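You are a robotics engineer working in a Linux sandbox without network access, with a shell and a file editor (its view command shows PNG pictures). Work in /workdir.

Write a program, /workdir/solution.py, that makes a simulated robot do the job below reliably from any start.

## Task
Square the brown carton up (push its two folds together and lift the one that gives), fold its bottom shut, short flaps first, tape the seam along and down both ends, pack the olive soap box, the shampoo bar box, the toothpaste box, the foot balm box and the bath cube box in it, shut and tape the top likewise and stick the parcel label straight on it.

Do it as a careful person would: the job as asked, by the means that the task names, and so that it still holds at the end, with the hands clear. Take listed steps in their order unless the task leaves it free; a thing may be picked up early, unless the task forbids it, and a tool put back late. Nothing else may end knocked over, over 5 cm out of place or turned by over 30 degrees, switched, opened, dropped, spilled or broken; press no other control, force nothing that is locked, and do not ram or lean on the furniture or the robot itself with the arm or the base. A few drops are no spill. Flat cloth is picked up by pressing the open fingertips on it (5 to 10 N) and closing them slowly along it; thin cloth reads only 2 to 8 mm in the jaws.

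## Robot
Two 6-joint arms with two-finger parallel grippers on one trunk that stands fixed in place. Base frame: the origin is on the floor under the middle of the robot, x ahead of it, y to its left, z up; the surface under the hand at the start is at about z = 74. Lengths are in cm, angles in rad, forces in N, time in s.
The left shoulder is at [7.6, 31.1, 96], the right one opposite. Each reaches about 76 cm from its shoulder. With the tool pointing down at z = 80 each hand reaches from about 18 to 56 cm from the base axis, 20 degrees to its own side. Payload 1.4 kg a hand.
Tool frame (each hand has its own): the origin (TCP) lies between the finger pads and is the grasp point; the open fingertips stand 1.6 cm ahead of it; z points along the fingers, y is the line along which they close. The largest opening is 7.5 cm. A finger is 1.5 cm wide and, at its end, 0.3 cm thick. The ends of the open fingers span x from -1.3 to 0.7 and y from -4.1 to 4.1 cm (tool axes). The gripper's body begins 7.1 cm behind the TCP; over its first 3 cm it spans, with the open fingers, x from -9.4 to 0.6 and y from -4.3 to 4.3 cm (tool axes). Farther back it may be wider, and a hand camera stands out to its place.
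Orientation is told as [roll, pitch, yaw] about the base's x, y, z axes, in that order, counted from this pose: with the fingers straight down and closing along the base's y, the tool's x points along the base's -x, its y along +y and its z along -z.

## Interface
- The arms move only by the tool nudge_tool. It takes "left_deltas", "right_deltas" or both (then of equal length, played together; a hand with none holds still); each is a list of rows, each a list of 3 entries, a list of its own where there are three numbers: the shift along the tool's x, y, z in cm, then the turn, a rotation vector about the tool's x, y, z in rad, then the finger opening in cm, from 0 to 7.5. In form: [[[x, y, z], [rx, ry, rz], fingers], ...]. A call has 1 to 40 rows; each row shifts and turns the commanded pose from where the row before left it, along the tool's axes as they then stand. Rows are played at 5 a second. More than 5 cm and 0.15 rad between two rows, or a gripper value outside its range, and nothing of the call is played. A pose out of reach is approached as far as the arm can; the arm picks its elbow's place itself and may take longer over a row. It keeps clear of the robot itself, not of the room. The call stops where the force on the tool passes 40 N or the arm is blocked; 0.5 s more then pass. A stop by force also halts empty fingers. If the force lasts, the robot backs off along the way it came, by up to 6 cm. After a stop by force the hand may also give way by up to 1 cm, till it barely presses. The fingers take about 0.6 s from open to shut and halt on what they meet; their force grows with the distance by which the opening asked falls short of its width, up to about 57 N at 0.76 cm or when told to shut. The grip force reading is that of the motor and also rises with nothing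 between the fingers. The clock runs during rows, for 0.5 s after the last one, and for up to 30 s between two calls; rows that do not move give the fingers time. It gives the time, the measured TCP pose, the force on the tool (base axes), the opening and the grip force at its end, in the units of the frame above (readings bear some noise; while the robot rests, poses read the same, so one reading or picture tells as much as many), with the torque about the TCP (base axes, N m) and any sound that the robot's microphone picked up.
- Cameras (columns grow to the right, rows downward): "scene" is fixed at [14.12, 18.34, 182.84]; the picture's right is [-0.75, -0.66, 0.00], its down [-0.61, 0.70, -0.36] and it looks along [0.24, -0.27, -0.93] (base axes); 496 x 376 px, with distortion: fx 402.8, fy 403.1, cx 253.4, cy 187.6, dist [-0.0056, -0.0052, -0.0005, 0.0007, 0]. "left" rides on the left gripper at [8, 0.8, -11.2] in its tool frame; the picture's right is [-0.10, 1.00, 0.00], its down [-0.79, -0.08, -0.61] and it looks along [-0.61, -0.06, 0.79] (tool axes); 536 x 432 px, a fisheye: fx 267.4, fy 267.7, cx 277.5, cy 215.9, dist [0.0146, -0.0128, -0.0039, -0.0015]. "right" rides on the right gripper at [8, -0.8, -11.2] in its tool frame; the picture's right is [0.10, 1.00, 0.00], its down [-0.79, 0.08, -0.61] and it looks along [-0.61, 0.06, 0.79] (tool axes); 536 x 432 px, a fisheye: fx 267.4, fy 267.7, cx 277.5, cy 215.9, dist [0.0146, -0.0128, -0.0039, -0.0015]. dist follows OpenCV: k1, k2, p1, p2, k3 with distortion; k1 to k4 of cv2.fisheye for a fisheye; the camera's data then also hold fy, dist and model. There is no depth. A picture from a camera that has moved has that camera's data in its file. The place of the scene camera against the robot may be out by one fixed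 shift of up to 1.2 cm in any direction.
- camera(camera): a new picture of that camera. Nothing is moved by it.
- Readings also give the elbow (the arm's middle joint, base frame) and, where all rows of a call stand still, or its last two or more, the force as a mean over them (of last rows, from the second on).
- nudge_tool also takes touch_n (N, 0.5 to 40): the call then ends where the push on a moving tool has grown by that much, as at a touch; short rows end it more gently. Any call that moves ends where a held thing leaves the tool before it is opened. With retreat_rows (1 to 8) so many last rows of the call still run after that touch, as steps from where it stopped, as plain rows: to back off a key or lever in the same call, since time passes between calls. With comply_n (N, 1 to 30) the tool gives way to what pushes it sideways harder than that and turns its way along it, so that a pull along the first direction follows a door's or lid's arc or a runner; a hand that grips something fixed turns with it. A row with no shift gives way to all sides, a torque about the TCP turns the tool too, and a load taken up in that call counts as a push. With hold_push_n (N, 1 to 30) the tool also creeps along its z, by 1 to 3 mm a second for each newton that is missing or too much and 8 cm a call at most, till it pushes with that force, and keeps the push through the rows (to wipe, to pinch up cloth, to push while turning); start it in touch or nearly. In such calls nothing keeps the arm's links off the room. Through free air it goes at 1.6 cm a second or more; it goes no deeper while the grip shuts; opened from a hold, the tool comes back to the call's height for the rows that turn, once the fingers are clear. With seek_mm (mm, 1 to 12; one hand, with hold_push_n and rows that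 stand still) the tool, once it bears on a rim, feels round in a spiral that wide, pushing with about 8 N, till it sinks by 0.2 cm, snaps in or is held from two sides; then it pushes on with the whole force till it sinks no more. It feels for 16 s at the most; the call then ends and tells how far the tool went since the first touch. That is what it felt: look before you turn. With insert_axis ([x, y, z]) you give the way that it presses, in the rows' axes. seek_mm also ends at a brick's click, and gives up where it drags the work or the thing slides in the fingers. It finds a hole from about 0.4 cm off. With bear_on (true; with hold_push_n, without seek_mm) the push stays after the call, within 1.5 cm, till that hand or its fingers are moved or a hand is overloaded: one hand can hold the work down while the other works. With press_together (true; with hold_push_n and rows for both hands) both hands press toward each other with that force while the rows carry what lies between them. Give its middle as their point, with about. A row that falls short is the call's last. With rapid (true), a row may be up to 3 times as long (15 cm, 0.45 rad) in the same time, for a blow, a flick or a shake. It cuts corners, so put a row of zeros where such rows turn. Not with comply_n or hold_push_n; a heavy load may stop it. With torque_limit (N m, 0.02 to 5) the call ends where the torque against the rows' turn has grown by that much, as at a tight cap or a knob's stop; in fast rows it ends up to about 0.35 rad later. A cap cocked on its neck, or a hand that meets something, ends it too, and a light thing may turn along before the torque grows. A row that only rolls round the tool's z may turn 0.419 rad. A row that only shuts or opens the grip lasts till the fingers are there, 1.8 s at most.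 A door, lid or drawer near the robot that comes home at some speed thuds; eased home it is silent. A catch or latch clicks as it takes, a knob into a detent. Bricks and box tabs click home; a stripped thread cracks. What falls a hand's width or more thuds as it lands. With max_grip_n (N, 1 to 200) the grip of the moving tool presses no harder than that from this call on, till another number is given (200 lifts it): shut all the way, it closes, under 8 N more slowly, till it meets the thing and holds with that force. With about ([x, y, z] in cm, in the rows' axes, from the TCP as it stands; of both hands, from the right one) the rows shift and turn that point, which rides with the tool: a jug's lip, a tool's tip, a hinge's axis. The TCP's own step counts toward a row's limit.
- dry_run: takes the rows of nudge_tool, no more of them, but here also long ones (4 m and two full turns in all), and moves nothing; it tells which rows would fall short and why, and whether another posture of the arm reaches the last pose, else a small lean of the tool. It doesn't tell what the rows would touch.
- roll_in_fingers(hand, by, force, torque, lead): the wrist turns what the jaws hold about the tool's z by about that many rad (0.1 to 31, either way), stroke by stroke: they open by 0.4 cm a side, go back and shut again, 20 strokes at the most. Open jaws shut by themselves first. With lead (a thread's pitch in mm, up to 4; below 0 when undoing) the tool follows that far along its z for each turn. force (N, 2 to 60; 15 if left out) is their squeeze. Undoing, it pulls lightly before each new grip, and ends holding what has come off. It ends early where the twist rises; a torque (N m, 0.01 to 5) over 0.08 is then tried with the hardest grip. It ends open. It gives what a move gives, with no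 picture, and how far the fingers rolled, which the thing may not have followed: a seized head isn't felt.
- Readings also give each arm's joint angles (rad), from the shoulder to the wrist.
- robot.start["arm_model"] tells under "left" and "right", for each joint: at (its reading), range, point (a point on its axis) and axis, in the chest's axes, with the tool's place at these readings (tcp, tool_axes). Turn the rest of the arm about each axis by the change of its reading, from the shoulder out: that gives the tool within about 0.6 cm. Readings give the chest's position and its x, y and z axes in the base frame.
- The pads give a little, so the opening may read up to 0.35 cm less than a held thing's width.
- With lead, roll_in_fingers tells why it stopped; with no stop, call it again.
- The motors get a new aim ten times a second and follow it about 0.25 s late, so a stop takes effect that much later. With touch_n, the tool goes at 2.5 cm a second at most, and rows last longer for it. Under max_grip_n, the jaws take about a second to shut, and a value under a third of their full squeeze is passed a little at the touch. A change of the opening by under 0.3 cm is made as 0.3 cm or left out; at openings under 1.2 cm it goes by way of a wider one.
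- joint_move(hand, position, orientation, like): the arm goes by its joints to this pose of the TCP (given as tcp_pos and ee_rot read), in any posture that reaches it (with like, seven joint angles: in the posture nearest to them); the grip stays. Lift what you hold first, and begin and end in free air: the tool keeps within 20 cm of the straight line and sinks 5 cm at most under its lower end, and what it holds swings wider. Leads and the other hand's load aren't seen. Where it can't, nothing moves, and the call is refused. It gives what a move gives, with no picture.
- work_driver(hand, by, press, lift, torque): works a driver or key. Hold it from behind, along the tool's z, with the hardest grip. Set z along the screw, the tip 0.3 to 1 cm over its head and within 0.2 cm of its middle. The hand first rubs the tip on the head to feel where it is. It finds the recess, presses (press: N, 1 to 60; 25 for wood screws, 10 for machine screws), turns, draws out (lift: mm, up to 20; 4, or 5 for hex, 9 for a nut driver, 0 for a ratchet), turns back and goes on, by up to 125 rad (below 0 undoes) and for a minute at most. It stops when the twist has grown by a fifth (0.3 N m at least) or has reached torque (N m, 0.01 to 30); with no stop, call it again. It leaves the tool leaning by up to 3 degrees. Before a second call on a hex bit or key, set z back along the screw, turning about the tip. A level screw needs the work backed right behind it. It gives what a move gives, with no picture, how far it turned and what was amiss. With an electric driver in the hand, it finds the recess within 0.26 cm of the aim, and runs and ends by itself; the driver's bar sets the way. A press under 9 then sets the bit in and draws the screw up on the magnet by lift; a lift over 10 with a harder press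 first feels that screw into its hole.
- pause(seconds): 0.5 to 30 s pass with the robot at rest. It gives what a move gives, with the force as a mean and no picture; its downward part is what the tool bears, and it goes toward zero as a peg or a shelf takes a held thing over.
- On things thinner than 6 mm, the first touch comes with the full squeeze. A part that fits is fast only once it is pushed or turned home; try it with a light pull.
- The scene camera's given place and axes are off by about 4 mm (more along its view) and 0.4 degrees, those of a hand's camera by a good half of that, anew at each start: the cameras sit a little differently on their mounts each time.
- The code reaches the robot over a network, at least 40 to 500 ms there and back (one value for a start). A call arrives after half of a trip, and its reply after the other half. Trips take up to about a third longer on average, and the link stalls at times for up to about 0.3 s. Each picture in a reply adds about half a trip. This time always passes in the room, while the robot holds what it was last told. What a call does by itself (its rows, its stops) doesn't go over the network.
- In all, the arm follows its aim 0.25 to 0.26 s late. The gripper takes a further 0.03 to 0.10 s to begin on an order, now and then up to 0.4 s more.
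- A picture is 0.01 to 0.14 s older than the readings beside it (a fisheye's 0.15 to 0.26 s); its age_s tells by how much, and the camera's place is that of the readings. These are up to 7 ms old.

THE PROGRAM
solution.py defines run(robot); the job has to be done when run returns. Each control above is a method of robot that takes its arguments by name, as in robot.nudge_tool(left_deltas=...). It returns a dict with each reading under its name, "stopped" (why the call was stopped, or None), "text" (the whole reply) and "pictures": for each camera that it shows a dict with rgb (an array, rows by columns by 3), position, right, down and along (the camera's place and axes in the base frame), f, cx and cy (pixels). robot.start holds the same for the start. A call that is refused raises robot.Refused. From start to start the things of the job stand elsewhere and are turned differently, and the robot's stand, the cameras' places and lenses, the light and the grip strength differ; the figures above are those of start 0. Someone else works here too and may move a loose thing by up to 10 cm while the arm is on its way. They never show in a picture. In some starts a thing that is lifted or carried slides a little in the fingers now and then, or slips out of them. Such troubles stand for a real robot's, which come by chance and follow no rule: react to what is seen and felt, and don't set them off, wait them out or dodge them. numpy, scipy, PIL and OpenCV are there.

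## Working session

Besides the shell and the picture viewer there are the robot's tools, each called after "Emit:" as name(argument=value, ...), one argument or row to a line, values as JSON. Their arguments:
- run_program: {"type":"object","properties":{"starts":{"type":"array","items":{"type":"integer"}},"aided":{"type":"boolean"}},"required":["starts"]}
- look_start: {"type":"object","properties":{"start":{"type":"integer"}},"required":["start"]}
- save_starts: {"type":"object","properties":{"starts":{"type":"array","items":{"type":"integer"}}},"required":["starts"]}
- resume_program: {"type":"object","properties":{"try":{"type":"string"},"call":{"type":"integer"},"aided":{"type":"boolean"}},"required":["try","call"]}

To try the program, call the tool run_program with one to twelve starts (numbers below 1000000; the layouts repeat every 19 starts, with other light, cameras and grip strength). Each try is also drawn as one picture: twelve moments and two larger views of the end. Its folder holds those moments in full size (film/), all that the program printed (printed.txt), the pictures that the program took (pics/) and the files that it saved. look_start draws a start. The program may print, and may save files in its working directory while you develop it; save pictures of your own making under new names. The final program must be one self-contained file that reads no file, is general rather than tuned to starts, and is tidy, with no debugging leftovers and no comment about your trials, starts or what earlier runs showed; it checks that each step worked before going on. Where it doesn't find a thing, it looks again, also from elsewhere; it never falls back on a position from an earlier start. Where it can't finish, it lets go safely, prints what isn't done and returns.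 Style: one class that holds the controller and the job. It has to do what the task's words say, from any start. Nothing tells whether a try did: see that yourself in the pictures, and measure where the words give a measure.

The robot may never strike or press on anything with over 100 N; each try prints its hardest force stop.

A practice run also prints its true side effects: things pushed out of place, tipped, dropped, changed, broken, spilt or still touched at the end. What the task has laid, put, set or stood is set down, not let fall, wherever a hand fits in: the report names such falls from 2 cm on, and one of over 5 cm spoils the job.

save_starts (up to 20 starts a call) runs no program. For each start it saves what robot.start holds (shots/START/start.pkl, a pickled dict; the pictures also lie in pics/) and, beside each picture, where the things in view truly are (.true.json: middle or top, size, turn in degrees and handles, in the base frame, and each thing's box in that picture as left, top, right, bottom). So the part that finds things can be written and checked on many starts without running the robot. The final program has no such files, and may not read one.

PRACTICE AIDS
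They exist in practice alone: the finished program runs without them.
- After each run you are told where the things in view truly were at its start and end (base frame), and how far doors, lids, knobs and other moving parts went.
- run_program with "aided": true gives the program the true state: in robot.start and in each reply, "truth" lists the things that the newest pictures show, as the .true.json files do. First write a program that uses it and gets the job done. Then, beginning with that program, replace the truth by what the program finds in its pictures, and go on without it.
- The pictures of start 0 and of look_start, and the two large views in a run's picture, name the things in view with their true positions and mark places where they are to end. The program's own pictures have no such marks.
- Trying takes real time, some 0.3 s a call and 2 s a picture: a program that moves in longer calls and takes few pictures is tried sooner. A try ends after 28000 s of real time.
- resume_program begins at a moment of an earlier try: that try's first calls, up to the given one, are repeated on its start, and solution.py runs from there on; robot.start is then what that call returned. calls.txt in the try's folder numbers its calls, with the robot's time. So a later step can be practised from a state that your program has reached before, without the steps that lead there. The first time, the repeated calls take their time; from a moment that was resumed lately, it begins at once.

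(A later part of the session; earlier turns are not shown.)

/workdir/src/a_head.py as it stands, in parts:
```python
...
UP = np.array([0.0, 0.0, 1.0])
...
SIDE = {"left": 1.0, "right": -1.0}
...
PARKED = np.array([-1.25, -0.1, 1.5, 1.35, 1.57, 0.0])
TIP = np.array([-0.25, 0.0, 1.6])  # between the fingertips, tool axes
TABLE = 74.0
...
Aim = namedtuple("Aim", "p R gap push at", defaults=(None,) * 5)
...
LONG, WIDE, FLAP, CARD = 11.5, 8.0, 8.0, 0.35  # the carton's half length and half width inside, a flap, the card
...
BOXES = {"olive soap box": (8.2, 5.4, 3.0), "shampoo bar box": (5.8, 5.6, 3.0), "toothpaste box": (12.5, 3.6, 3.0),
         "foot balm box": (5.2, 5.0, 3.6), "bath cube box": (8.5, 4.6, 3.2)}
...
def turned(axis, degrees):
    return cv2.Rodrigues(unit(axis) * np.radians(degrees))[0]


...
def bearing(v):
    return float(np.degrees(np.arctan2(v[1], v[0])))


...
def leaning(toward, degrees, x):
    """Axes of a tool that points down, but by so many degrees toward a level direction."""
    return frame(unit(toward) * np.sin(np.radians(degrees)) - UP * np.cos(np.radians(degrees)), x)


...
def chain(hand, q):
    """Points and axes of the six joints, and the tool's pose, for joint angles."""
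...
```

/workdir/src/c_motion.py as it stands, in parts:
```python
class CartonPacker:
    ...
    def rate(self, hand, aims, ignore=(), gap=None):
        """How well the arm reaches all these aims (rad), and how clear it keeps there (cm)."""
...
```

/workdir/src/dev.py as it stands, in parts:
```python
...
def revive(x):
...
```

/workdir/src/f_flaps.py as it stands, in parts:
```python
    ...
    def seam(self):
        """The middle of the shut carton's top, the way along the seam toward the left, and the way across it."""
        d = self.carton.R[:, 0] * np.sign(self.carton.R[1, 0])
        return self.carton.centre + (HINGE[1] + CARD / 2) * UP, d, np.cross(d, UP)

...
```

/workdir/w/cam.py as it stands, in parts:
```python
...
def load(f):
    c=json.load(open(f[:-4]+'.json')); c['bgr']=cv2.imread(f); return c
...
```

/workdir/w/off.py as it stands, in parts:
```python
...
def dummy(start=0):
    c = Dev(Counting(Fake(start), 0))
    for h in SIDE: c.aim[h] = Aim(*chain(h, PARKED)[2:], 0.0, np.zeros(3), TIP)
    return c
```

```bash
cd /workdir && cat src/e_job.py
```

```text
    # ---------------------------------------------------------------- squaring and turning the carton

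    def start_job(self):
        self.carton = None

    def note(self, tube):
        """Takes the carton to be there and in that shape."""
        self.carton, parts = tube, panels(tube)
        spread = (corners(parts) - tube.centre) @ tube.R
        low, high = spread.min(0), spread.max(0)
        self.blocks.update({"carton": [Block(tube.centre + tube.R @ (low + high) / 2, tube.R, (high - low) / 2)],
                            "walls": parts[:8], "short flaps": parts[8::2], "long flaps": parts[9::2]})

    def square_up(self):
        """Pushes the two folds together, lifts the right one and bends the walls up."""
        flat = self.carton
        u = flat.R[:, 0]
        v = np.cross(UP, u)
        fold = {hand: np.array([*(flat.centre - 19.5 * side * u)[:2], TABLE]) for hand, side in SIDE.items()}

        def prop(out, z=0.0, push=None, lean=30):
            return fingertip(fold["left"] - out * u + z * UP, leaning(u, lean, -v), 0.0, push)

        def lifter(out, z, push=None, lean=18):
            return fingertip(fold["right"] + out * u + z * UP, leaning(-u, lean, -v), 0.0, push)

        def arc(angle, press, drive=3.0, radius=16.1):
            spoke = turned(v, -angle) @ u
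            return lifter(radius * spoke @ u - 16.1, 0.3 + radius * spoke[2], drive * np.cross(spoke, v) - press * spoke)

        def bend(*steps):
            aims = [arc(*step) for step in steps]
            self.move(left=[prop(0, 0, max(-aim.push @ u, 2) * u - 1.5 * UP, np.interp(step[0], [55, 85], [30, 39]))
                            for step, aim in zip(steps, aims)], right=aims, step=1.5)

        def span():
            return np.linalg.norm(self.point("left") - self.point("right"))

        self.travel(left=prop(2.5, 4), right=lifter(2.5, 4))
        for height, lean, force in ((0.72, 18, 24), (0.3, -12, 27), (0.85, 18, 27), (0.55, 18, 30), (0.0, -12, 30)):
            self.move(left=[prop(2.3, 0.5), prop(2.3, 0, -2 * UP)],
                      right=[lifter(2.3, 0.5, None, lean), lifter(2.3, 0, -2 * UP, lean)], step=1.5)
            z = self.point("right")[2] - TABLE + height
            asked = z + 0.5
            for _ in range(3 if height else 0):
                self.move(right=lifter(2.3, asked, None, lean))
                error = self.point("right")[2] - TABLE - z
                if abs(error) < 0.08:
                    break
                asked -= error
            self.move(left=[prop(0, 0, -1.5 * UP), prop(0, 0, 6 * u - 1.5 * UP)],
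                      right=[lifter(0, z, None, lean), lifter(0, z, -6 * u, lean)], step=0.8)
            apart = span()
            for hand in SIDE:
                fold[hand] += (self.point(hand) - fold[hand]) @ u * u
            self.move(left=[prop(0, 0, f * u - 1.5 * UP) for f in (12, force)],
                      right=[lifter(-0.2, z + h, -f * unit(39 * u + h * UP), lean) for f, h in ((12, 2), (force, 3.5))],
                      step=1.5, rest=2)
            self.dbg("pop")  #dbg
            bend((25, 16, 1.5), (40, 10, 2.5))
            print("   span", F([apart, span()]))  #dbg
            if span() < apart - 1.2:
                break
            self.move(left=[prop(0, 0, 8 * u), prop(0, 0, 4 * u), prop(2, 1)],
                      right=[lifter(-0.3, 4, -8 * u), lifter(0, 0.6, -4 * u), lifter(2, 1.5)], step=1.5)
        else:
            raise Trouble("the carton does not open")
        bend((55, 8), (70, 8), (82, 8), (94, 8))
        self.wait(5)
        self.dbg("up")  #dbg
        bend((80, 4, 1.5), (65, 2, 0.5), (50, 0, 0), (40, 0, 0, 17.5))
        self.move(left=[prop(2, 0.5), prop(5, 6)], right=self.shifted("right", 4 * u + 3 * UP))
        centre = (fold["left"] + fold["right"]) / 2 + WIDE * (np.cos(np.radians(50)) - 1) * u
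        self.note(on_table(flat._replace(centre=centre, shear=50.0)))

    def stand_up(self, place, yaw):
        """Takes the lying carton by the upper flap that is next to be shut, and stands it with that flap on top."""
        start = self.carton
        upper = 1 if start.R[2, 1] > 0 else 3
        crease, out = side_of(start, upper)
        axis = start.R[:, 2]
        hinge = np.cross(axis, UP)

        def carried(t, bend, lift, swing):
            R = turned(UP, t * swing) @ turned(hinge, bend + (90 - bend) * t) @ start.R
            return on_table(start._replace(centre=(1 - t) * start.centre + t * np.array([*place[:2], 0.0]), R=R), lift)

        ways = {}

        def plan(hand, along, sweep, bend, side, swing):
            spot = crease + along * hinge + 5.7 * axis
            R = frame(turned(out, sweep) @ -axis, side * hinge)
            if (bend, swing) not in ways:
                ways[bend, swing] = [carried(t, bend, 1.6, swing) for t in np.linspace(0, 1, 7)]
                ways[bend, swing].append(carried(1, bend, -0.2, swing))
            first = Aim(spot, turned(hinge, bend) @ R, 4.5)
            aims = [Aim(tube.centre + tube.R @ start.R.T @ (spot - start.centre), tube.R @ start.R.T @ R, 0.0)
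                    for tube in ways[bend, swing]]
            return [first._replace(p=spot - 6 * first.R[:, 2]), first, *aims, Aim(aims[-1].p + 4 * UP, aims[-1].R, 3.0)]

        swing = wrapped(yaw - bearing(start.R[:, 0]), 180)
        options = choices(graded((-7, -3.5, 0, 3.5, 7), (start.centre - crease) @ hinge, 15),
                          graded(range(-45, 46, 15), 0, 150), graded((10, 20, 30), 10, 40), graded((1, -1)),
                          graded((swing, swing - np.copysign(180, swing)), 0, 200))
        hand, option = self.choose(SIDE, plan, options, "stand the carton up", ignore=CARTON)
        aims = plan(hand, *option)
        self.travel(**{hand: aims[0]})
        self.move(**{hand: aims[1]}, step=2.0)
        self.fingers(hand, 0.0, max_grip_n=30)
        self.dbg("gripped", hand)  #dbg
        self.move(**{hand: aims[2:-2]}, step=2.5, turn=0.09)
        self.dbg("turned", hand)  #dbg
        self.move(**{hand: aims[-2]}, step=0.8)
        self.dbg("down", hand)  #dbg
        self.fingers(hand, 3.0)
        self.move(**{hand: aims[-1]}, step=2.0)
        self.note(carried(1, 0, 0, option[-1]))

    def ends(self, tube, first=0):
        """Which of two facing sides of the carton each hand is to work on."""
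        leftmost = max((first, first + 2), key=lambda k: side_of(tube, k)[0][1])
        return {"left": leftmost, "right": (leftmost + 2) % 4}

    def lead_by_flaps(self, short, *legs):
        """Takes the standing carton by two facing flaps through stages, and rests after each leg but the last."""
        start, sides = self.carton, self.ends(self.carton, 0 if short else 1)
        stages = [tube for leg in legs for tube in leg]

        def plan(hand, side, sweep, bend, offset):
            def grasp(tube, gap, back=0.0):
                crease, (out, along, up) = side_of(tube, sides[hand])[0], flap_of(tube, sides[hand], -bend).R.T
                R = turned(along, 1.4 * back * (bend > 0)) @ turned(out, sweep) @ frame(-up, side * along)
                return Aim(crease + offset * along + 5.8 * up - bend * 0.1 * (gap > 0) * out + back * UP, R, gap)

            return [grasp(start, 4.5, 4.8), grasp(start, 4.5), *(grasp(tube, 0.0) for tube in stages),
                    grasp(stages[-1], 3.2), grasp(stages[-1], 3.2, 4.8)]

        options = choices(graded((1, -1)), graded(range(-50, 51, 10), 0, 60), graded((0, 5, 10, 15), 0, 20),
                          graded((0,) if short else (-7, -3.5, 0, 3.5, 7), 0, 30))
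        chosen = self.choose_pair(plan, options, "take the carton by its flaps", CARTON)
        aims = {hand: iter(plan(hand, *chosen[hand])) for hand in SIDE}

        def following(count):
            return {hand: list(itertools.islice(aims[hand], count)) for hand in SIDE}

        self.travel(**following(1))
        self.move(**following(1), step=2.0)
        self.move(**{hand: self.aim[hand]._replace(gap=0.0) for hand in SIDE}, rest=4, max_grip_n=45)
        self.dbg("gripped", *SIDE)  #dbg
        for leg in legs:
            self.move(**following(len(leg)), step=2.0, turn=0.08)
            self.dbg("led", *SIDE)  #dbg
            if leg is not legs[-1]:
                self.wait(10)
        self.move(**following(1), rest=2)
        self.move(**following(1), step=2.0)
        self.note(stages[-1])

    def on_the_way(self, place, yaw, t, shear):
        """The standing carton, so far on its way to a place."""
        start = self.carton
        return start._replace(centre=(1 - t) * start.centre + t * np.array([*place, start.centre[2]]), shear=shear,
                              R=turned(UP, t * wrapped(yaw - bearing(start.R[:, 0]), 180)) @ start.R)

    def shear_square(self, place, yaw):
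        """Bends the standing carton past square, so that it stays square, and sets it there."""
        shear = self.carton.shear
        most = 138 if shear < 90 else 65
        past = [self.on_the_way(place, yaw - 0.35 * (angle - 90), 1, angle) for angle in np.linspace(90, most, 3)]
        self.lead_by_flaps(True, [self.on_the_way(place, yaw, 0.5, (shear + 90) / 2), *past], past[1::-1])

    def swing_round(self, place, yaw):
        self.lead_by_flaps(False, [self.on_the_way(place, yaw, t, 90.0) for t in (0.25, 0.5, 0.75, 1)])

    def tip_over(self, shift):
        """Lays the standing carton on its side: the left hand pushes, the right one stops its foot and lets it down."""
        _, d, n = self.seam()
        start = self.carton._replace(R=self.carton.R * [1, -1, -1], shut=True, flaps=(0, 0, 0, 0))
        half, height = WIDE + CARD, 2 * HINGE[1] + FLAP + CARD / 2
        foot = np.array([*start.centre[:2], TABLE]) + (shift - half) * n

        def tipped(angle):
            turn = turned(d, -angle)
            return start._replace(centre=foot + turn @ (start.centre + shift * n - foot), R=turn @ start.R)

        def stop(hand, spin, lean, sweep):
            R = tilted(spin, lean, sweep, n)
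            return [fingertip(foot + along * n + z * UP, R, 0.0)
                    for along, z in ((-shift - 3.5, 4.0), (-shift - 2, 1.6), (-0.3, 1.6), (-4, 3.0))]

        def tip(hand, option, angle, off=0.0):
            spot = ((2 * half + 0.3 + off) * n + (height - 2.0) * UP if hand == "left" else
                    (2 * half - 4.5) * n + (height + 1.8 + off) * UP)
            return fingertip(foot + turned(d, -angle) @ spot, tilted(*option, -SIDE[hand] * n), 0.0)

        def plan(hand, *option):
            return [tip(hand, option, angle, 1.5) for angle in
                    ((0, 20, 35, 50, 50, 50) if hand == "left" else (20, 20, 35, 50, 70, 90))]

        options = choices(graded(range(0, 360, 30)), graded(range(20, 71, 10), 50, 80), graded(range(-45, 46, 15), 0, 90))
        self.blocks["walls"] = [panels(tipped(17))[k] for k in range(12)]
        stopping = stop("right", *self.choose(["right"], lambda *o: stop(*o)[2:], options, "stop the carton's foot",
                                              ignore=("carton", "short flaps", "long flaps"), need=-0.5, enough=0.5)[1])
        self.note(self.carton)
        chosen = self.choose_pair(plan, options, "tip the carton", CARTON, count=20)

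        def both(*angles):
            return {hand: [tip(hand, chosen[hand], angle) for angle in angles] for hand in SIDE}

        self.travel(left=tip("left", chosen["left"], 0, 3.0), right=stopping[0])
        self.move(right=stopping[1:3], step=1.2)
        self.dbg("slid", "right")  #dbg
        self.move(left=both(0, 7, 14, 19)["left"], step=1.0)
        self.dbg("tilted", *SIDE)  #dbg
        self.note(tipped(19))
        self.move(right=stopping[3], step=2.0)
        self.travel(right=tip("right", chosen["right"], 19, 2.0), ignore=("carton",))
        self.move(**both(*range(22, 51, 7)), step=1.2)
        self.dbg("over", *SIDE)  #dbg
        self.move(right=both(58, 66, 74, 82, 90)["right"], step=1.2)
        self.dbg("down", *SIDE)  #dbg
        self.move(left=self.shifted("left", 4 * UP + 2 * n), right=tip("right", chosen["right"], 88, 4.0))
        self.note(on_table(tipped(90)))
```

```bash
cd /workdir && cat src/f_flaps.py src/g_boxes.py
```

```text
    # ---------------------------------------------------------------- shutting and taping

    def at_flap(self, k, posture, bent, push=0.0, off=0.0, along=0.0):
        """The aim that has the shut fingertips on the outside of a flap that is bent in so far."""
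        spin, lean, sweep = posture
        crease, out = side_of(self.carton, k)
        flap = flap_of(self.carton, k, bent).R
        R = tilted(spin, min(lean, 171 - bent), sweep * np.interp(bent, [60, 130], [1, 0.3]), -out)
        radius = np.interp(bent, [0, 70], [6.3, 5.4]) if k % 2 else 6.3
        edge = TIP + np.array([0.75, 0.3, 0.0]) * np.clip(-5 * flap[:, 0] @ R, -1, 1)
        spot = crease + radius * flap[:, 2] + (0.2 + off) * flap[:, 0] + along * self.seam()[1]
        return fingertip(spot, R, 0.0, -push * flap[:, 0], edge)

    def folding(self, angles):
        """Flaps that go through these angles, for each side its own, as obstacles that give way to the fingertips."""
        ways = [[flap_of(self.carton, k, bent) for bent in way] for k, way in angles.items()]
        return [Block(np.array([[flap.centre - 2.0 * flap.R[:, 0]] for flap in way]),
                      np.array([flap.R for flap in way]), way[0].half) for way in ways]

    def shut_short_flaps(self, left_limit):
        """Pushes the short flaps in and creases them: the right one so that it stays down, the left as far as it can."""
        tube, sides = self.carton, self.ends(self.carton)
        last = {"left": left_limit, "right": 152}

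        def way(hand, count):
            return np.minimum(np.linspace(0, last["right"], count), last[hand])

        def plan(hand, *posture):
            return [self.at_flap(sides[hand], posture, 0, 0, 3.0),
                    *(self.at_flap(sides[hand], posture, bent, 4.5) for bent in way(hand, 6))]

        self.blocks["short flaps"] = self.folding({sides[hand]: [0, *way(hand, 6)] for hand in SIDE})
        try:
            chosen = self.choose_pair(plan, FLAP_POSTURES, "fold the short flaps", ("carton", "walls", *BOXES),
                                      need=1.0, enough=2.0, count=20)
        finally:
            self.note(tube)

        def both(steps):
            return {hand: [self.at_flap(sides[hand], chosen[hand], *step) for step in steps(hand)] for hand in SIDE}

        self.travel(**both(lambda hand: [(0, 0, 3.0)]))
        self.move(**both(lambda hand: [(bent, min(4.5, bent / 5)) for bent in way(hand, 12)]), step=1.3)
        self.dbg("pushed", *SIDE)  #dbg
        self.wait(10)
        self.move(**both(lambda hand: [(last[hand] - back, 0, off) for back, off in
                                       ((12, 0), (30, 0), (45, 0), (58, 0), (60, 2))]), step=2.0)
        flaps = {sides[hand]: 0.75 * (last[hand] - 25) for hand in SIDE}
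        self.note(tube._replace(flaps=tuple(flaps.get(k, 0) for k in range(4))))

    def shut_long_flaps(self):
        """Holds the left short flap down, astride the far long flap, and pushes in the near one, then the far one."""
        tube, sides = self.carton, self.ends(self.carton, 1)
        top, d, across = self.seam()
        along, angles = 6.3, np.linspace(0, 90, 9)

        def astride(z, push=0.0, off=0.0):
            return fingertip(top + along * d + (WIDE - 1.8 + off) * across + z * UP, leaning(d, 5, d), 4.8, -push * UP)

        def pusher(hand):
            def plan(_, *posture):
                return [self.at_flap(sides[hand], posture, 0, 0, 3.0, along),
                        *(self.at_flap(sides[hand], posture, bent, 8, 0, along) for bent in angles[::2])]

            self.blocks["long flaps"] = self.folding({sides[hand]: [0, *angles[::2]]})
            try:
                posture = self.choose([hand], plan, FLAP_POSTURES, "fold a long flap", need=1.0, enough=2.0,
                                      ignore=("carton", "walls", "short flaps", *BOXES))[1]
            finally:
                self.note(self.carton)
            return [self.at_flap(sides[hand], posture, *step, along) for step in
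                    [(0, 0, 3.0), *((bent, min(7 + bent / 30, bent / 3), 0) for bent in angles), (90, 15, 0),
                     (75, 0, 0), (55, 0, 0), (45, 0, 2)]]

        self.travel(left=astride(10.5, 0, 1.2))
        self.move(left=[astride(5, 0, 1.2), astride(0.5, 4), astride(-0.9, 9)], step=1.5)
        self.dbg("astride", "left")  #dbg
        right = pusher("right")
        self.travel(right=right[0])
        self.move(right=right[1:-3], step=1.3)
        self.dbg("near", *SIDE)  #dbg
        self.note(tube._replace(flaps=tuple(0 if k == sides["left"] else 90 for k in range(4))))
        self.move(left=[astride(0.5, 0, 0.6), astride(10.5, 0, 1.2)], step=2.5)
        left = pusher("left")
        self.travel(left=left[0])
        self.move(left=left[1:-3], step=1.3)
        self.dbg("far", *SIDE)  #dbg
        self.wait(2)
        self.move(left=left[-3:], right=right[-3:], step=2.0)
        self.note(tube._replace(flaps=(90, 50, 90, 50)))

    def seam(self):
        """The middle of the shut carton's top, the way along the seam toward the left, and the way across it."""
        d = self.carton.R[:, 0] * np.sign(self.carton.R[1, 0])
        return self.carton.centre + (HINGE[1] + CARD / 2) * UP, d, np.cross(d, UP)

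    def hold_seam(self):
        """Presses both long flaps down with the left hand's two fingers."""
        top, d, _ = self.seam()

        def plan(hand, slant):
            return [fingertip(top + 7.5 * d + z * UP, leaning(-d, slant, d), gap, -push * UP, np.array([0.4, 0.0, 1.6]))
                    for z, gap, push in ((9, 7.5, 0), (4.5, 7.5, 0), (2.8, 6.6, 8), (0.1, 5.6, 16))]

        option = self.choose(["left"], plan, choices(graded(range(0, 51, 10), 30, 40)), "hold the flaps down",
                             ignore=CARTON)[1]
        aims = plan("left", *option)
        self.travel(left=aims[0], ignore=("carton",))
        self.move(left=aims[1:], step=1.2, rest=2)
        self.note(self.carton._replace(flaps=(90, 90, 90, 90)))

    def gun_aim(self, centre, R, gap=0.0, push=None):
        hold = frame(turned([0, 1, 0], -18) @ -UP, AHEAD)
        return Aim(centre + R @ GUN_GRIP, R @ hold, gap, push, hold.T @ (GUN_ROLLER - GUN_GRIP))

    def swung_gun(self, by, gap, z=0.0):
        """The aim at the gun's handle when the gun is turned on the spot from where it lay."""
        gun, turn = self.gun_home, turned(UP, by)
        pivot = gun.centre + 4 * gun.R[:, 0]
        return self.gun_aim(pivot + turn @ (gun.centre - pivot) + z * UP, turn @ gun.R, gap)

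    def take_gun(self):
        self.gun_home = self.blocks["gun"][0]

        def plan(hand, by):
            first = self.swung_gun(0, 7.5)._replace(R=self.swung_gun(by, 0).R)
            return [first._replace(p=first.p + 8 * UP), first, self.swung_gun(by, 7.5), self.swung_gun(by, 7.5, 8)]

        by, = self.choose(["right"], plan, choices(graded(range(0, 46, 2), 0, 15)), "take the tape gun",
                          ignore=("gun", "table"))[1]
        aims = plan("right", by)
        self.travel(right=aims[0])
        self.move(right=aims[1], step=2.0)
        self.move(right=[self.swung_gun(by, 7.5 - 0.07 * (40 - min(by, 40))), self.swung_gun(by, 3.2)],
                  step=1.0, rest=1, max_grip_n=200)
        self.fingers("right", 0.0)
        self.dbg("gun", "right")  #dbg
        hold = self.gun_aim(np.zeros(3), np.eye(3))
        balls = [(x, -1.66, 0, 1.8) for x in (-14, -11.5, -9)] + [(14.15, -4.8, z, 1.2) for z in (-1.7, 0, 1.7)]
        balls += [(*(np.array([3.7, 1.05, 0]) + 2.6 * heading(a)), 2.8) for a in range(0, 360, 60)]
        balls = np.array(balls + [(10.5, -3.3, z, 1.6) for z in (-1.4, 1.4)])
        balls[:, :3] = (balls[:, :3] - hold.p) @ hold.R
        self.held["right"] = Load(balls, (np.array([1.0, 0.0, -0.3]) - hold.p) @ hold.R, 4.5)
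        self.gun_turn = by
        del self.blocks["gun"]
        self.move(right=self.swung_gun(by, 0.0, 8), step=2.0)

    def return_gun(self):
        by = self.gun_turn
        self.travel(right=self.swung_gun(by, 0.0, 7))
        self.move(right=[self.swung_gun(by, 0.0, 1.5)], step=2.0)
        self.move(right=self.swung_gun(by, 0.0)._replace(push=-5.5 * UP), step=0.5)
        self.held["right"] = None
        self.move(right=self.swung_gun(by, 0.0))
        self.fingers("right", 7.5)
        if by > 8:
            back = self.swung_gun(0, 7.5)._replace(R=self.aim["right"].R)
            self.move(right=back._replace(p=back.p + 2.3 * self.gun_home.R[:, 1]), step=1.2)
            self.move(right=back)
        self.move(right=self.shifted("right", 8 * UP))
        self.blocks["gun"] = [self.gun_home]

    def roller(self, along, height, lean, forward=0.0, down=0.0, aside=0.0):
        """The aim that has the gun's roller there at the seam, its handle leaning forward, with that push."""
        top, d, across = self.seam()
        R = turned(d, 3.5) @ turned(across, -lean) @ np.column_stack([-UP, -d, -across])
        spot = top + along * d + height * UP + (aside + self.roller_offset) * across
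        return self.gun_aim(spot - R @ GUN_ROLLER, R, 0.0, forward * d - down * UP)

    def roll(self, *steps, step=1.5):
        """Takes the roller through these steps. Gives where it is then read: along the seam and over the top."""
        self.move(right=[self.roller(*s) for s in steps], step=step, turn=0.08)
        self.dbg_roller(steps[-1])  #dbg
        top, d, _ = self.seam()
        off = self.point("right", self.aim["right"].at) - top
        return off @ d, off[2]

    def side_hold(self):
        """Aims for the left hand to press on the carton's top from the side, out of the gun's way."""
        top, d, across = self.seam()

        def plan(hand, along, spin, lean, sweep):
            R = tilted(spin, lean, sweep, -across)
            return [fingertip(top + along * d + 6.3 * across + z * UP, R, 0.0, -push * UP)
                    for z, push in ((3, 0), (0, 16))]

        later = self.joints_at("right", [self.roller(*s) for s in ((-2, 1.2, -5), (4, 1.2, 20), (10, 1.2, 42),
                                                                  (13, -6, 50), (19, -6, 35))])
        options = choices(graded((-3, 0, 3), 0, 20), graded(range(0, 360, 45)), graded(range(0, 46, 15), 30, 100),
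                          graded(range(-45, 46, 15), 0, 100))
        found = self.ranked("left", plan, options, (*CARTON, "arm"), count=60)
        if not found:
            raise Trouble("there is no way to hold the carton for the tape")
        return max(found, key=lambda f: f[0] + min(2.5, self.arms_apart(
            "right", later, self.joints_at("left", f[2])[1], None, 0.0).min()))[2]

    def tape(self):
        """Lays one strip up the right end, along the seam and down the left end, and pulls it off there."""
        d = self.seam()[1]
        end, leg = LONG + CARD + 1.2, 7.0
        self.roller_offset = 0.0
        steady = self.side_hold()
        self.travel(right=self.roller(-end - 3.5, 4, 8))
        self.hold_seam()
        self.dbg("hold", "left")  #dbg
        self.roll((-8, 4, -5), step=2.5)
        self.dbg_pictures()  #dbg
        _, level = self.roll((-8, 3.5, -5, 0, 0, -5.5), (-8, 1.2, -5, 0, 3, -5.5))
        self.roll((-8, level + 2, -5, 0, 0, -5.5), (-end - 3.5, level + 2, 6), (-end - 3.5, level - leg, -5), step=2.0)
        wall, _ = self.roll((-end, level - leg, -5), (-end, level - leg, -5, 4.5))
        self.dbg_pictures()  #dbg
        _, z = self.roll((wall, level - leg, -5, 7), (wall, level - 3.3, -5, 7, -1))
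        self.roll((wall, 2 * level - 5.3 - z, -5, 6.5, -1))
        self.roll((wall, level - 2, -5, 0.8))
        for over in (0.7, 1.4, 2.1):
            along, z = self.roll((wall, level + over, -5, 0.5, -0.5), (wall + 2, level + over, -5, 0, -0.5))
            if along > wall + 1.4:
                break
        else:
            raise Trouble("the roller does not get onto the carton")
        self.roll((along, level, -5, 0.3, 2), (along, level, -5, 0.5, 9))
        self.roll((wall + 9.5, level, -5, 1.5, 12))
        self.dbg_pictures()  #dbg
        self.move(left=self.shifted("left", 3 * UP + 1 * d))
        self.travel(left=steady[0]._replace(gap=0.0))
        self.move(left=steady[1], step=1.2)
        self.dbg("steady", "left")  #dbg
        far = wall + 2 * end
        self.roll((far - 10, level, 20, 1.5, 10), (far - 5.5, level, 42, 1, 9), step=2.0)
        self.dbg_pictures()  #dbg
        _, level = self.roll((far - 4, level, 50, 1, 7.5))
        for along in np.arange(far - 2.4, far + 3.5, 0.8):
            wall, z = self.roll((along, level, 50, 1, 7))
            if z < level - 1.2:
                break
        else:
            raise Trouble("the roller does not get off the carton")
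        self.roll((wall, z, 50), (wall, level - 2.6, 50))
        wall, _ = self.roll((wall - 1.5, level - 2.6, 50, -3, 0.8))
        self.roll((wall, level - 2.4, 50, -5, 0.8), (wall, level - leg - 0.6, 50, -5, 1))
        self.dbg_pictures()  #dbg
        self.roll((wall, level - leg, 50), (wall + 1.5, level - leg, 40))
        for out in (3, 5, 7, 9, 11):
            self.roll((wall + out, level - leg + 0.3 * out, 30))
            if "snap" in self.last["text"]:
                break
        self.move(left=steady[0])

    # ---------------------------------------------------------------- the boxes

    @staticmethod
    def box_grip(box, quarter, pitch, offset, twist=0.0):
        """The tool's pose at a box, and the box's width between the fingers."""
        x = turned(UP, 90 * quarter) @ box.R[:, 0]
        R = turned(UP, twist) @ leaning(x, pitch, x)
        spot = box.centre + offset * x + (box.half[2] - 0.3) * UP
        return Aim(spot, R, 7.5), 2 * box.half[1 - quarter % 2]

    @staticmethod
    def as_load(box, aim):
        r = box.half.min()
        spread = [np.linspace(r - half, half - r, int(half / r + 0.99)) for half in box.half]
        centres = (box.centre + np.array(list(itertools.product(*spread))) @ box.R.T - aim.p) @ aim.R
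        return Load(np.column_stack([centres, np.full(len(centres), r + 0.2)]), (box.centre - aim.p) @ aim.R, 0.7)

    def box_grips(self, name, hand, twists=(0,)):
        """The ways in which a hand can take a box, the best first."""
        box = self.blocks[name][0]

        def plan(_, *option):
            aim = self.box_grip(box, *option)[0]
            return [aim._replace(p=aim.p + z * UP) for z in (7, 3, 0)]

        spare = min(box.half[0] - 2.0, 2.2)
        options = choices(graded((0, 1, 2, 3) if box.half[0] < 3 else (0, 2)), graded(range(-50, 41, 10), 0, 100),
                          graded((-spare, 0, spare) if spare > 1 else (0,), 0, 10), graded(twists, 0, 25))
        return self.ranked(hand, plan, options, (name,), need=0.2, enough=1.0, count=len(options))

    def pick(self, hand, name, grip):
        """Takes a box and lifts it. Tells whether it is in the fingers."""
        box = self.blocks[name][0]
        aim, width = self.box_grip(box, *grip)
        self.travel(**{hand: aim._replace(p=aim.p + 7 * UP)})
        self.move(**{hand: aim}, step=2.0)
        self.fingers(hand, 0.0, rest=5, max_grip_n=14)
        self.dbg("picked " + name, hand)  #dbg
        if abs(self.opening(hand) - width) > 0.6:
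            self.fingers(hand, 7.5)
            self.move(**{hand: self.shifted(hand, 7 * UP)})
            return False
        self.held[hand] = self.as_load(box, self.box_grip(box, *grip[:3])[0])
        del self.blocks[name]
        self.move(**{hand: self.shifted(hand, 7 * UP)}, step=2.0)
        return True

    def let_go(self, hand, name, box, gap):
        self.held[hand] = None
        self.fingers(hand, gap)
        self.blocks[name] = [box]

    def pack(self, name, along, row, height=0.0, shove=0.0):
        """Puts a box into the carton: so far toward its left end, in that row, on boxes so high, shoved up so far."""
        hand, box = "left", self.blocks[name][0]
        _, d, across = self.seam()
        floor = np.array([*self.carton.centre[:2], TABLE + 2 * CARD + height])

        def setting(grip, roll, tilt):
            aim, width = self.box_grip(box, *grip[:3])
            lying = turned(UP, bearing(d) - bearing(box.R[:, 0]) - 90 * grip[0])
            turn = turned(d, -row * roll) @ turned(across, tilt) @ lying
            ends = (corners([box]) - box.centre) @ turn.T
            inner = ends[np.argmin(ends @ (UP + 0.1 * row * across))]
            centre = floor + along * d + row * (1.0 - row * inner @ across) * across - inner[2] * UP
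            flat = Block(floor + (along + shove) * d + row * (1.0 + width / 2) * across + box.half[2] * UP,
                         lying @ box.R, box.half)
            return Aim(centre + turn @ (aim.p - box.centre), turn @ aim.R, width + 1.2), flat

        def plan(_, grip, roll, tilt):
            aim = setting(grip, roll, tilt)[0]
            return [aim._replace(p=aim.p + by) for by in (shove * d, 0 * d, 4 * UP, 9 * UP, (19.5 - height) * UP)]

        grips = [(-score, option) for score, option, _ in self.box_grips(name, hand)]
        options = choices(grips, graded((12, 18, 24) if row else (0,), 18, 40), graded((-8, 0, 8), 0, 30))
        grip, roll, tilt = self.choose([hand], plan, options, "pack the " + name, ignore=("carton", *BOXES),
                                       need=0.2, enough=1.4)[1]
        if not self.pick(hand, name, grip):
            return False
        aims = plan(hand, grip, roll, tilt)
        self.travel(left=aims[-1]._replace(gap=0.0))
        self.move(left=[aim._replace(gap=0.0) for aim in aims[-2::-1]], step=2.0)
        self.dbg("set " + name, hand)  #dbg
        self.let_go(hand, name, setting(grip, roll, tilt)[1], aims[0].gap)
        self.move(left=[self.shifted(hand, 3 * UP), aims[3], aims[4]._replace(p=aims[4].p - 2 * UP)])
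        return True

    def put_aside(self, name, spots):
        """Sets a box down on one of these spots, lying along the arm."""
        hand, box = "left", self.blocks[name][0]

        def setting(grip, spot, turn):
            aim = self.box_grip(box, *grip[:3])[0]
            lying = turned(UP, bearing(spot - np.array([6.0, 30.0, 0.0])) + turn - bearing(box.R[:, 0]) - 90 * grip[0])
            flat = Block(np.array([*spot[:2], box.centre[2]]), lying @ box.R, box.half)
            return Aim(flat.centre + lying @ (aim.p - box.centre), lying @ aim.R, 7.5), flat

        def plan(_, *option):
            aim = setting(*option)[0]
            return [aim, aim._replace(p=aim.p + 7 * UP)]

        grips = [(-score, option) for score, option, _ in self.box_grips(name, hand, (0, -15, 15, -28, 28))[:6]]
        option = self.choose([hand], plan, choices(grips, spots, graded((180, 150, 210, 120, 240, 90, 270), 180, 100)),
                             "move the " + name, ignore=(name,), need=0.3, enough=1.0)[1]
        if not self.pick(hand, name, option[0]):
            return False
        down, over = plan(hand, *option)
        self.travel(left=over._replace(gap=0.0))
        self.move(left=down._replace(gap=0.0), step=2.0)
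        self.let_go(hand, name, setting(*option)[1], 7.5)
        self.move(left=over)
        return True
```

```bash
cd /workdir && cat src/dev.py w/e35.py w/e33.py w/dry.py w/off.py w/s10.py build.py
```

```text
# ---------------------------------------------------------------- development only
import base64, pickle, traceback, zlib


def F(v, n=1):
    return "(" + " ".join(f"{x:.{n}f}" for x in np.ravel(v)) + ")"


class Counting:
    def __init__(self, robot, n):
        self.robot, self.n, self.start, self.Refused = robot, n, robot.start, robot.Refused
        self.truth = robot.start.get("truth")

    def __getattr__(self, name):
        def call(**k):
            r = getattr(self.robot, name)(**k)
            self.n += 1
            self.truth = r.get("truth")
            return r
        return call


class Dev(CartonPacker):
    T = None
    fake = None

    def play(self, rows, options):
        qs = {h: inverse_kinematics(h, *(np.array([pose[k] for _, pose in rows[h]]) for k in (0, 1)))[0] if h in rows
              else inverse_kinematics(h, *self.sent[h])[0] for h in SIDE}
        qa = {h: self.joints_at(h, [a for a, _ in rows[h]]) if h in rows else self.joints(h) for h in SIDE}
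        apart = [self.arms_apart("left", q["left"], q["right"]).min() + 1.5 for q in (qs, qa)]
        if min(apart) < 1.5:
            print("   !! arms apart (cmd, aim)", F(apart))
        return super().play(rows, options)

    def say(self, hand, label="", at=TIP):
        p, R = self.pose(hand)
        a = self.aim[hand]
        print(f"[{self.robot.n}] {label} {hand[0]} at={F(p + R @ at)} e={F(p + R @ at - a.p - a.R @ at)} f={F(self.felt(hand, at))} g={self.opening(hand)} {self.last['stopped'] or ''}")

    def truth(self, label="", cam=None, quiet=False):
        if cam:
            self.robot.camera(camera=cam)
        if self.robot.truth is None:
            return {}
        T = {t["name"].replace("brown carton ", ""): t for t in self.robot.truth}
        self.T = dict(self.T or {}, **T)
        W = {"".join(w[0] for w in k.split()): t["now"] for k, t in T.items() if "now" in t}
        wall = W.get("lw", W.get("rw", 180 - W.get("bw", 180)))
        s = f"wall={wall:.0f} " + " ".join(f"{k}={a:.0f}" for k, a in sorted(W.items()) if k[-1] == "f" and abs(a) > 0.6)
        c, i = T.get("brown carton"), T.get("inside")
        if not quiet:
            print(f"  T{self.robot.n}", label, s, (c["centre"], c["yaw"], c["tilt"]) if c else "", ("in", i["top"], i["yaw"]) if i and not c else "")
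        return T

    def dbg(self, label, *hands):
        self.truth(label)
        if hands:
            print("      ", *[f"{h[0]}: e={F(self.point(h, self.aim[h].at) - self.aim[h].p - self.aim[h].R @ self.aim[h].at)} f={F(self.felt(h, self.aim[h].at))} g={self.opening(h)}" for h in hands], self.last["stopped"] or "")

    def dbg_roller(self, step):
        top, d, n = self.seam()
        at = self.aim["right"].at; p = self.point("right", at) - top; f = self.felt("right", at)
        c = (self.truth(quiet=True).get("brown carton") or {})
        print(f"  R{self.robot.n}", F(step), "->", F([p @ d, p @ n, p[2]]), "f", F([f @ d, f @ n, f[2]]), c.get("centre", ""), c.get("yaw", ""), self.last["stopped"] or "", *re.findall("heard.*", self.last["text"]))

    def dbg_pictures(self):
        self.robot.camera(camera="left")
        T = self.truth("", "scene", True)
        g = T.get("blue tape gun") or {}
        if "handles" in g:
            top, d, n = self.seam()
            v = unit(np.array(g["centre"]) - g["handles"][0]); R = frame(-n - (-n @ v) * v, v) @ turned(UP, -9.9)
            p = np.array(g["centre"]) + R @ GUN_ROLLER - top
            print("       TRUE roller", F([p @ d, p @ n, p[2]]), g["tilt"], g["yaw"])

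    def true_carton(self, E):
        T = self.truth("see", "scene", True)
        if not T:
            return E
        f = T.get("brown carton")
        if f is None:
            f = dict(T["inside"]) if "inside" in T else None
        ref = self.T["brown carton"] if f is None else f
        R = turned(UP, wrapped(ref["yaw"] - bearing(E.R[:, 0]), 180)) @ E.R
        W = {k: t["now"] for k, t in T.items() if "now" in t}
        shear = W.get("left wall", W.get("right wall", 180 - W.get("back wall", 180 - E.shear)))
        if E.shut: shear = 90.0
        tube = E._replace(R=R, shear=shear)
        for name, ks in (("brown carton", (1, 3)), ("back wall", (1, 3)), ("left wall", (0, 2)), ("right wall", (0, 2))):
            if name in T:
                P = panels(tube)
                off = min((np.array(T[name]["centre"]) - P[k].centre for k in ks), key=np.linalg.norm)
                tube = tube._replace(centre=tube.centre + off)
                break
        flaps = list(E.flaps)
        for name, t in T.items():
            if name.endswith("flap") and (np.array(t["pivot"]) - tube.centre) @ tube.R[:, 2] > 0:
                flaps[int(np.argmin([np.linalg.norm(side_of(tube, k)[0] - t["pivot"]) for k in range(4)]))] = t["now"]
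        return on_table(tube._replace(flaps=tuple(flaps)))

    def see_carton(self):
        E = self.carton
        self.note(self.true_carton(E))
        t = self.carton
        print(f"  see carton {F(t.centre)} yaw {bearing(t.R[:, 0]):.0f} shear {t.shear:.0f} flaps {F(t.flaps, 0)} | expected {F(E.centre)} {bearing(E.R[:, 0]):.0f} {E.shear:.0f}")

    def true_boxes(self):
        top, d, n = self.seam()
        for t in self.robot.truth or []:
            p = np.array(t.get("centre", [999, 0, 0])) - top
            if t["name"] in BOXES and np.linalg.norm(p[:2]) < 14:
                print("       ", t["name"][:8], F([p @ d, p @ n, t["centre"][2] - TABLE]), "yaw", round(wrapped(t["yaw"] - bearing(d), 180)), "tilt", t["tilt"], t["foot_top_z"])

    def true_start(self):
        self.park()
        T = self.truth("", "scene", True) or self.fake
        true_blocks(self, T)
        f = T["brown carton"]; u = heading(f["yaw"])
        self.note(on_table(Tube(np.array(f["centre"]) + 8 * u, np.column_stack([u, UP, np.cross(u, UP)]), 2.0, False, (0, 0, 0, 0))))

    def mark(self, name):
        state = {k: v for k, v in self.__dict__.items() if k not in ("robot", "last")}
        plain = lambda o: (type(o).__name__, [plain(x) for x in o]) if hasattr(o, "_fields") else ("dict", {k: plain(v) for k, v in o.items()}) if isinstance(o, dict) else (type(o).__name__, [plain(x) for x in o]) if isinstance(o, (list, tuple)) else ("raw", o)
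        with open(f"state_{name}.pkl", "wb") as f:
            pickle.dump((self.robot.n, name, plain(state), {k: v for k, v in self.last.items() if k not in ("pictures", "truth")}), f)
        print(f"== {name} call {self.robot.n} t={self.last['time_s']:.0f}")


def revive(x):
    kind, v = x
    if kind == "raw":
        return v
    if kind == "dict":
        return {k: revive(w) for k, w in v.items()}
    items = [revive(w) for w in v]
    return items if kind == "list" else tuple(items) if kind == "tuple" else globals()[kind](*items)


def make(robot, cls):
    if STATE:
        n, name, state, last = pickle.loads(zlib.decompress(base64.b64decode(STATE)))
        c = cls.__new__(cls)
        c.robot, c.last = Counting(robot, n), last
        c.__dict__.update(revive(state))
        return c, name
    return cls(Counting(robot, 0)), None


def true_blocks(c, T):
    for name, t in T.items():
        if "box" in name:
            c.blocks[name] = [Block(np.array(t["centre"]), turned(UP, t["yaw"]), np.array(t["size"]) / 2)]
        if "gun" in name:
            c.blocks["gun"] = [Block(np.array(t["centre"]), turned(UP, t["yaw"]), np.array(t["size"]) / 2)]
        if "label" in name and "feeder" not in c.blocks:
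            R = turned(UP, t["yaw"])
            c.blocks["feeder"] = [Block(np.array(t["centre"][:2] + [77.8]) + 2.6 * R[:, 1], R, np.array([6, 7, 3.8]))]

FOLD, TAPE = (np.array([41.0, -4.0]), -90), (np.array([40.5, -7.0]), -31)
SLOTS = [("olive soap box", 6.6, 1, 0, 0), ("bath cube box", 6.4, -1, 0, 0), ("foot balm box", -2.2, 1, 0, 1.8),
         ("shampoo bar box", -2.9, -1, 0, 1.8), ("toothpaste box", 3.6, 0, 3.3, 0)]
def run(robot):
    c, stage = make(robot, Dev)
    steps = ["upright", "packed", "fold2", "shorts2", "swung2", "longs2"]
    todo = steps[steps.index(stage) + 1 if stage else 0:]
    for step in todo:
        if step == "packed":
            for name, *slot in SLOTS:
                try:
                    ok = c.pack(name, *slot)
                except Trouble as e:
                    print(e)
                    c.put_aside(name, [(0, np.array([40.0, 38.0, 0]))])
                    true_blocks(c, c.truth("", "scene", True))
                    ok = c.pack(name, *slot)
                c.park("left"); c.see_carton(); c.true_boxes()
        if step == "fold2":
            c.swing_round(*FOLD); c.see_carton(); c.true_boxes()
        if step == "shorts2":
            c.shut_short_flaps(106); c.see_carton()
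        if step == "swung2":
            c.swing_round(*TAPE); c.see_carton()
        if step == "longs2":
            c.shut_long_flaps(); c.see_carton()
        c.mark(step)

FOLD, TAPE = (np.array([41.0, -4.0]), -90), (np.array([40.5, -7.0]), -31)
def run(robot):
    c, stage = make(robot, Dev)
    steps = ["lying", "stood", "square", "shorts", "swung", "longs", "gun", "taped", "back"]
    todo = steps[steps.index(stage) + 1 if stage else 0:]
    c.blocks.setdefault("gun", [Block(np.array([47.6, -48.2, 76.9]), np.eye(3), GUN_HALF)]) if stage not in ("gun", "taped") else 0
    for step in todo:
        if step == "lying":
            c.true_start()
            c.square_up(); c.see_carton()
        if step == "stood":
            c.stand_up(FOLD[0], FOLD[1] + 12); c.see_carton()
        if step == "square":
            c.shear_square(*FOLD); c.see_carton()
        if step == "shorts":
            c.push_flaps(True, 158, 4.5, 12); c.see_carton()
        if step == "swung":
            c.swing_round(*TAPE); c.see_carton()
        if step == "longs":
            c.push_flaps(False, 88, 9.0, 3); c.see_carton()
        if step == "gun":
            c.park(); T = c.truth("", "scene"); true_blocks(c, T); c.take_gun(); c.see_carton()
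        if step == "taped":
            c.tape(); c.park("left")
        if step == "back":
            c.return_gun(); c.park(); c.see_carton()
        c.mark(step)
"""runs solution.py against a fake robot that follows exactly (reach check). usage: dry.py"""
import sys, pickle, numpy as np
from scipy.spatial.transform import Rotation
g = {}; exec(open('/workdir/solution.py').read(), g)
import json, glob
N = int(sys.argv[1]) if len(sys.argv) > 1 else 17
FAKE = {t["name"].replace("brown carton ", ""): t for f in glob.glob(f'/workdir/shots/{N}/pics/*.true.json') for t in (lambda d: d if isinstance(d, list) else d.get('things', d.get('truth')))(json.load(open(f)))}
FAKE.setdefault("blue tape gun", dict(centre=[47.6, -48.2, 76.9], yaw=0, size=[30.7, 12.5, 5.8]))
class R:
    Refused = RuntimeError
    def __init__(s):
        s.start = pickle.load(open(f'/workdir/shots/{N}/start.pkl', 'rb')); s.n = 0; s.t = 0
    def reply(s):
        c = s.c; d = dict(c.last, stopped=None, text="", truth=None)
        for h in ("left", "right"):
            p, Rm = c.command(h, c.aim[h]._replace(push=None)) if False else (c.aim[h].p, c.aim[h].R)
            d[h + "_tcp_pos"] = p; d[h + "_ee_rot"] = Rotation.from_matrix(Rm @ g["TOOL_DOWN"].T).as_euler("xyz"); d[h + "_finger_gap"] = c.aim[h].gap
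        return d
    def nudge_tool(s, **k):
        s.n += 1; s.t += 0.5 + 0.2 * len(k.get("left_deltas") or k.get("right_deltas")); return s.reply()
    def camera(s, **k): return s.reply()
    def pause(s, **k): return s.reply()
r = R(); make = g["make"]
def mk(robot, cls):
    c, st = make(robot, cls); r.c = c; roll = c.roll
    def fake_roll(*steps, **k):
        a, z = roll(*steps, **k)
        return (a, z - 3) if len(steps) == 1 and len(steps[0]) == 5 and steps[0][4] == 7 and a > 12.5 else (a, z)
    c.roll = fake_roll; c.fake = FAKE; c.opening = lambda h: (c.aim[h].gap or getattr(c, "_w", 0)); bg = c.box_grip; c.box_grip = lambda *a: (lambda r: (setattr(c, "_w", r[1]), r)[1])(bg(*a)); c.mark = lambda n: print("==", n); return c, st
g["make"] = mk
g["run"](r); print("calls", r.n, "time", round(r.t))
"""offline harness: from off import *; c=dummy()"""
import glob, pickle, sys
exec("".join(open(p).read() for p in sorted(glob.glob('/workdir/src/[a-y]_*.py'))) + open('/workdir/src/dev.py').read())
class Fake:
    Refused = RuntimeError
    def __init__(s, start=0): s.start = pickle.load(open(f'/workdir/shots/{start}/start.pkl','rb'))
def dummy(start=0):
    c = Dev(Counting(Fake(start), 0))
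    for h in SIDE: c.aim[h] = Aim(*chain(h, PARKED)[2:], 0.0, np.zeros(3), TIP)
    return c
from off import *
import pickle
n,name,state,last=pickle.load(open('/workdir/runs/057_start17/state_gun.pkl','rb'))
c=dummy(); c.__dict__.update(revive(state)); c.last=last
for shut in (False,True):
  c.note(on_table(c.carton._replace(shut=shut)))
  for lean in (-5,5):
    print("lean",lean)
    for h in (6,4,3,1.2,-2,-6):
        row=[]
        for al in (-18,-16.5,-15,-13,-11,-8,-4):
            r=c.roller(al,h,lean); q,m=inverse_kinematics("right",*c.command("right",r)); row.append(f"{m:5.2f}/{np.minimum(q-LIMITS[:,0],LIMITS[:,1]-q).argmin()+1}")
        print(h,*row)
"""usage: build.py extra.py [state.pkl]   (dev build)  |  build.py final"""
import sys, glob, base64, zlib, pickle
parts = sorted(glob.glob('/workdir/src/[a-y]_*.py'))
s = "".join(open(p).read() for p in parts)
if sys.argv[1] == 'final':
    s += open('/workdir/src/z_run.py').read()
    s = ''.join(l for l in s.splitlines(True) if '#dbg' not in l)
else:
    st = ''
    if len(sys.argv) > 2:
        raw = open(sys.argv[2], 'rb').read()
        st = base64.b64encode(zlib.compress(raw)).decode()
        print('resume at call', pickle.loads(raw)[:2])
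    s += open('/workdir/src/dev.py').read() + f"\nSTATE = '{st}'\n" + open(sys.argv[1]).read()
compile(s, 'solution.py', 'exec')
open('/workdir/solution.py', 'w').write(s)
```

```bash
cd /workdir && cat > w/s11.py <<'EOF'
from off import *
import pickle
n,name,state,last=pickle.load(open('/workdir/runs/060_start17/state_upright.pkl','rb'))
c=dummy(); c.__dict__.update(revive(state)); c.last=last
for h in SIDE: c.aim[h] = Aim(*chain(h, PARKED)[2:], 0.0, np.zeros(3), TIP)
t=c.carton; print(t.centre, bearing(t.R[:,0]), t.flaps)
_, d, across = c.seam(); print(d, across)
floor = np.array([*t.centre[:2], TABLE + 2 * CARD])
# hand at floor + along*d + 3.4*across, z +2.7 ; x = +-d ; roll ; pitch
for row in (1,-1):
  for sx in (1,-1):
    print("row",row,"x dir",sx)
    for along in (6,4,2,0,-1,-2,-3):
        out=[]
        for pitch in (-40,-30,-20,-10,0,10,20,30):
            best=(-99,)
            for roll in (12,18,24):
                x=sx*d
                R=turned(d,-row*roll)@leaning(x,pitch,x)
                p=floor+along*d+row*3.3*across+3.4*UP
                aims=[Aim(p+z*UP,R,6.4) for z in (0,4,9,19.5)]
                r,cl=c.rate("left",aims,("carton",*BOXES))
                best=max(best,(cl if r>0.03 else -50+r,roll))
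            out.append(f"{best[0]:6.1f}/{best[1] if len(best)>1 else 0}")
        print(along,*out)
EOF
cd w && python3 s11.py
```

```text
[40.92116782 -4.88060287 79.275     ] -43.99999999999999 (0.8, 1.3, -1.3, 0.8)
[-7.19339800e-01  6.94658370e-01 -5.40747568e-17] [ 0.69465837  0.7193398  -0.        ]
row 1 x dir 1
6   -3.1/24   -1.1/12   -0.8/24   -1.1/24  -50.3/12  -50.4/12  -50.7/18  -50.9/18
4   -2.3/12   -0.4/24   -0.8/24   -0.8/24  -50.3/12  -50.6/24  -50.8/18  -51.1/18
2   -1.0/12   -0.8/18   -0.9/12  -50.1/12  -50.4/24  -50.7/24  -51.0/18  -51.3/18
0   -1.2/12   -1.1/12   -1.5/24  -50.2/24  -50.6/24  -50.9/24  -51.2/18  -51.5/18
-1   -1.0/24   -1.3/18   -1.9/12  -50.3/24  -50.7/24  -51.0/24  -51.3/18  -51.6/12
-2   -1.6/24   -2.1/24  -50.0/24  -50.4/24  -50.8/24  -51.1/24  -51.4/18  -51.7/12
-3   -1.9/12   -1.1/12  -50.1/24  -50.5/24  -50.9/24  -51.2/24  -51.5/18  -51.8/12
row 1 x dir -1
6  -50.9/18  -50.8/24  -50.8/24  -50.9/24  -51.0/24  -51.1/24  -51.0/12  -50.9/24
4  -50.9/18  -50.8/24  -50.8/24  -50.9/24  -51.0/24  -51.1/24  -51.0/12  -50.9/24
2  -51.0/24  -50.8/24  -50.8/24  -50.9/24  -51.0/24  -51.1/24  -51.0/24  -50.9/24
0  -51.2/24  -50.9/24  -50.9/24  -50.9/24  -51.0/24  -51.1/24  -51.0/24  -50.9/24
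-1  -51.3/24  -51.0/24  -50.9/24  -50.9/24  -51.0/24  -51.1/24  -51.0/24  -50.9/24
-2  -51.4/24  -51.1/24  -50.9/24  -50.9/24  -51.0/24  -51.1/12  -51.0/24  -50.9/24
-3  -51.5/24  -51.2/24  -50.9/24  -50.9/24  -51.0/24  -51.1/12  -51.0/24  -50.9/24
row -1 x dir 1
6   -3.1/24   -1.1/12   -0.8/24   -1.1/24  -50.3/12  -50.4/12  -50.6/24  -50.9/24
4   -2.3/12   -0.4/24   -0.8/24   -0.8/24  -50.3/12  -50.5/24  -50.8/24  -51.1/24
2   -1.0/12   -0.8/18   -0.9/12  -50.1/24  -50.4/24  -50.7/24  -51.0/24  -51.3/24
0   -1.2/12   -1.1/12   -1.5/24  -50.2/24  -50.6/24  -50.9/24  -51.2/24  -51.5/24
-1   -1.0/24   -1.3/18   -1.9/12  -50.3/24  -50.7/24  -51.0/24  -51.3/24  -51.6/24
-2   -1.6/24   -2.1/18  -50.0/24  -50.4/24  -50.8/24  -51.1/24  -51.4/24  -51.7/24
-3   -1.9/12   -1.1/18  -50.1/24  -50.5/24  -50.8/24  -51.2/24  -51.5/24  -51.7/24
row -1 x dir -1
6  -50.9/18  -50.8/24  -50.9/24  -50.9/24  -51.0/24  -51.0/12  -51.0/12  -50.9/24
4  -50.9/18  -50.8/24  -50.9/24  -50.9/24  -51.0/24  -51.0/12  -51.0/24  -50.9/24
2  -51.0/24  -50.8/24  -50.9/24  -50.9/24  -51.0/24  -51.0/12  -51.0/24  -50.9/24
0  -51.2/24  -50.9/24  -50.9/24  -51.0/24  -51.0/24  -51.0/12  -51.0/24  -50.9/24
-1  -51.3/24  -51.0/24  -50.9/24  -51.0/24  -51.0/24  -51.0/12  -51.0/24  -50.9/24
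-2  -51.4/24  -51.1/24  -50.9/24  -51.0/24  -51.0/24  -51.0/12  -51.0/24  -50.9/24
-3  -51.5/24  -51.2/24  -50.9/24  -51.0/24  -51.0/24  -51.0/12  -51.0/24  -50.9/24
```

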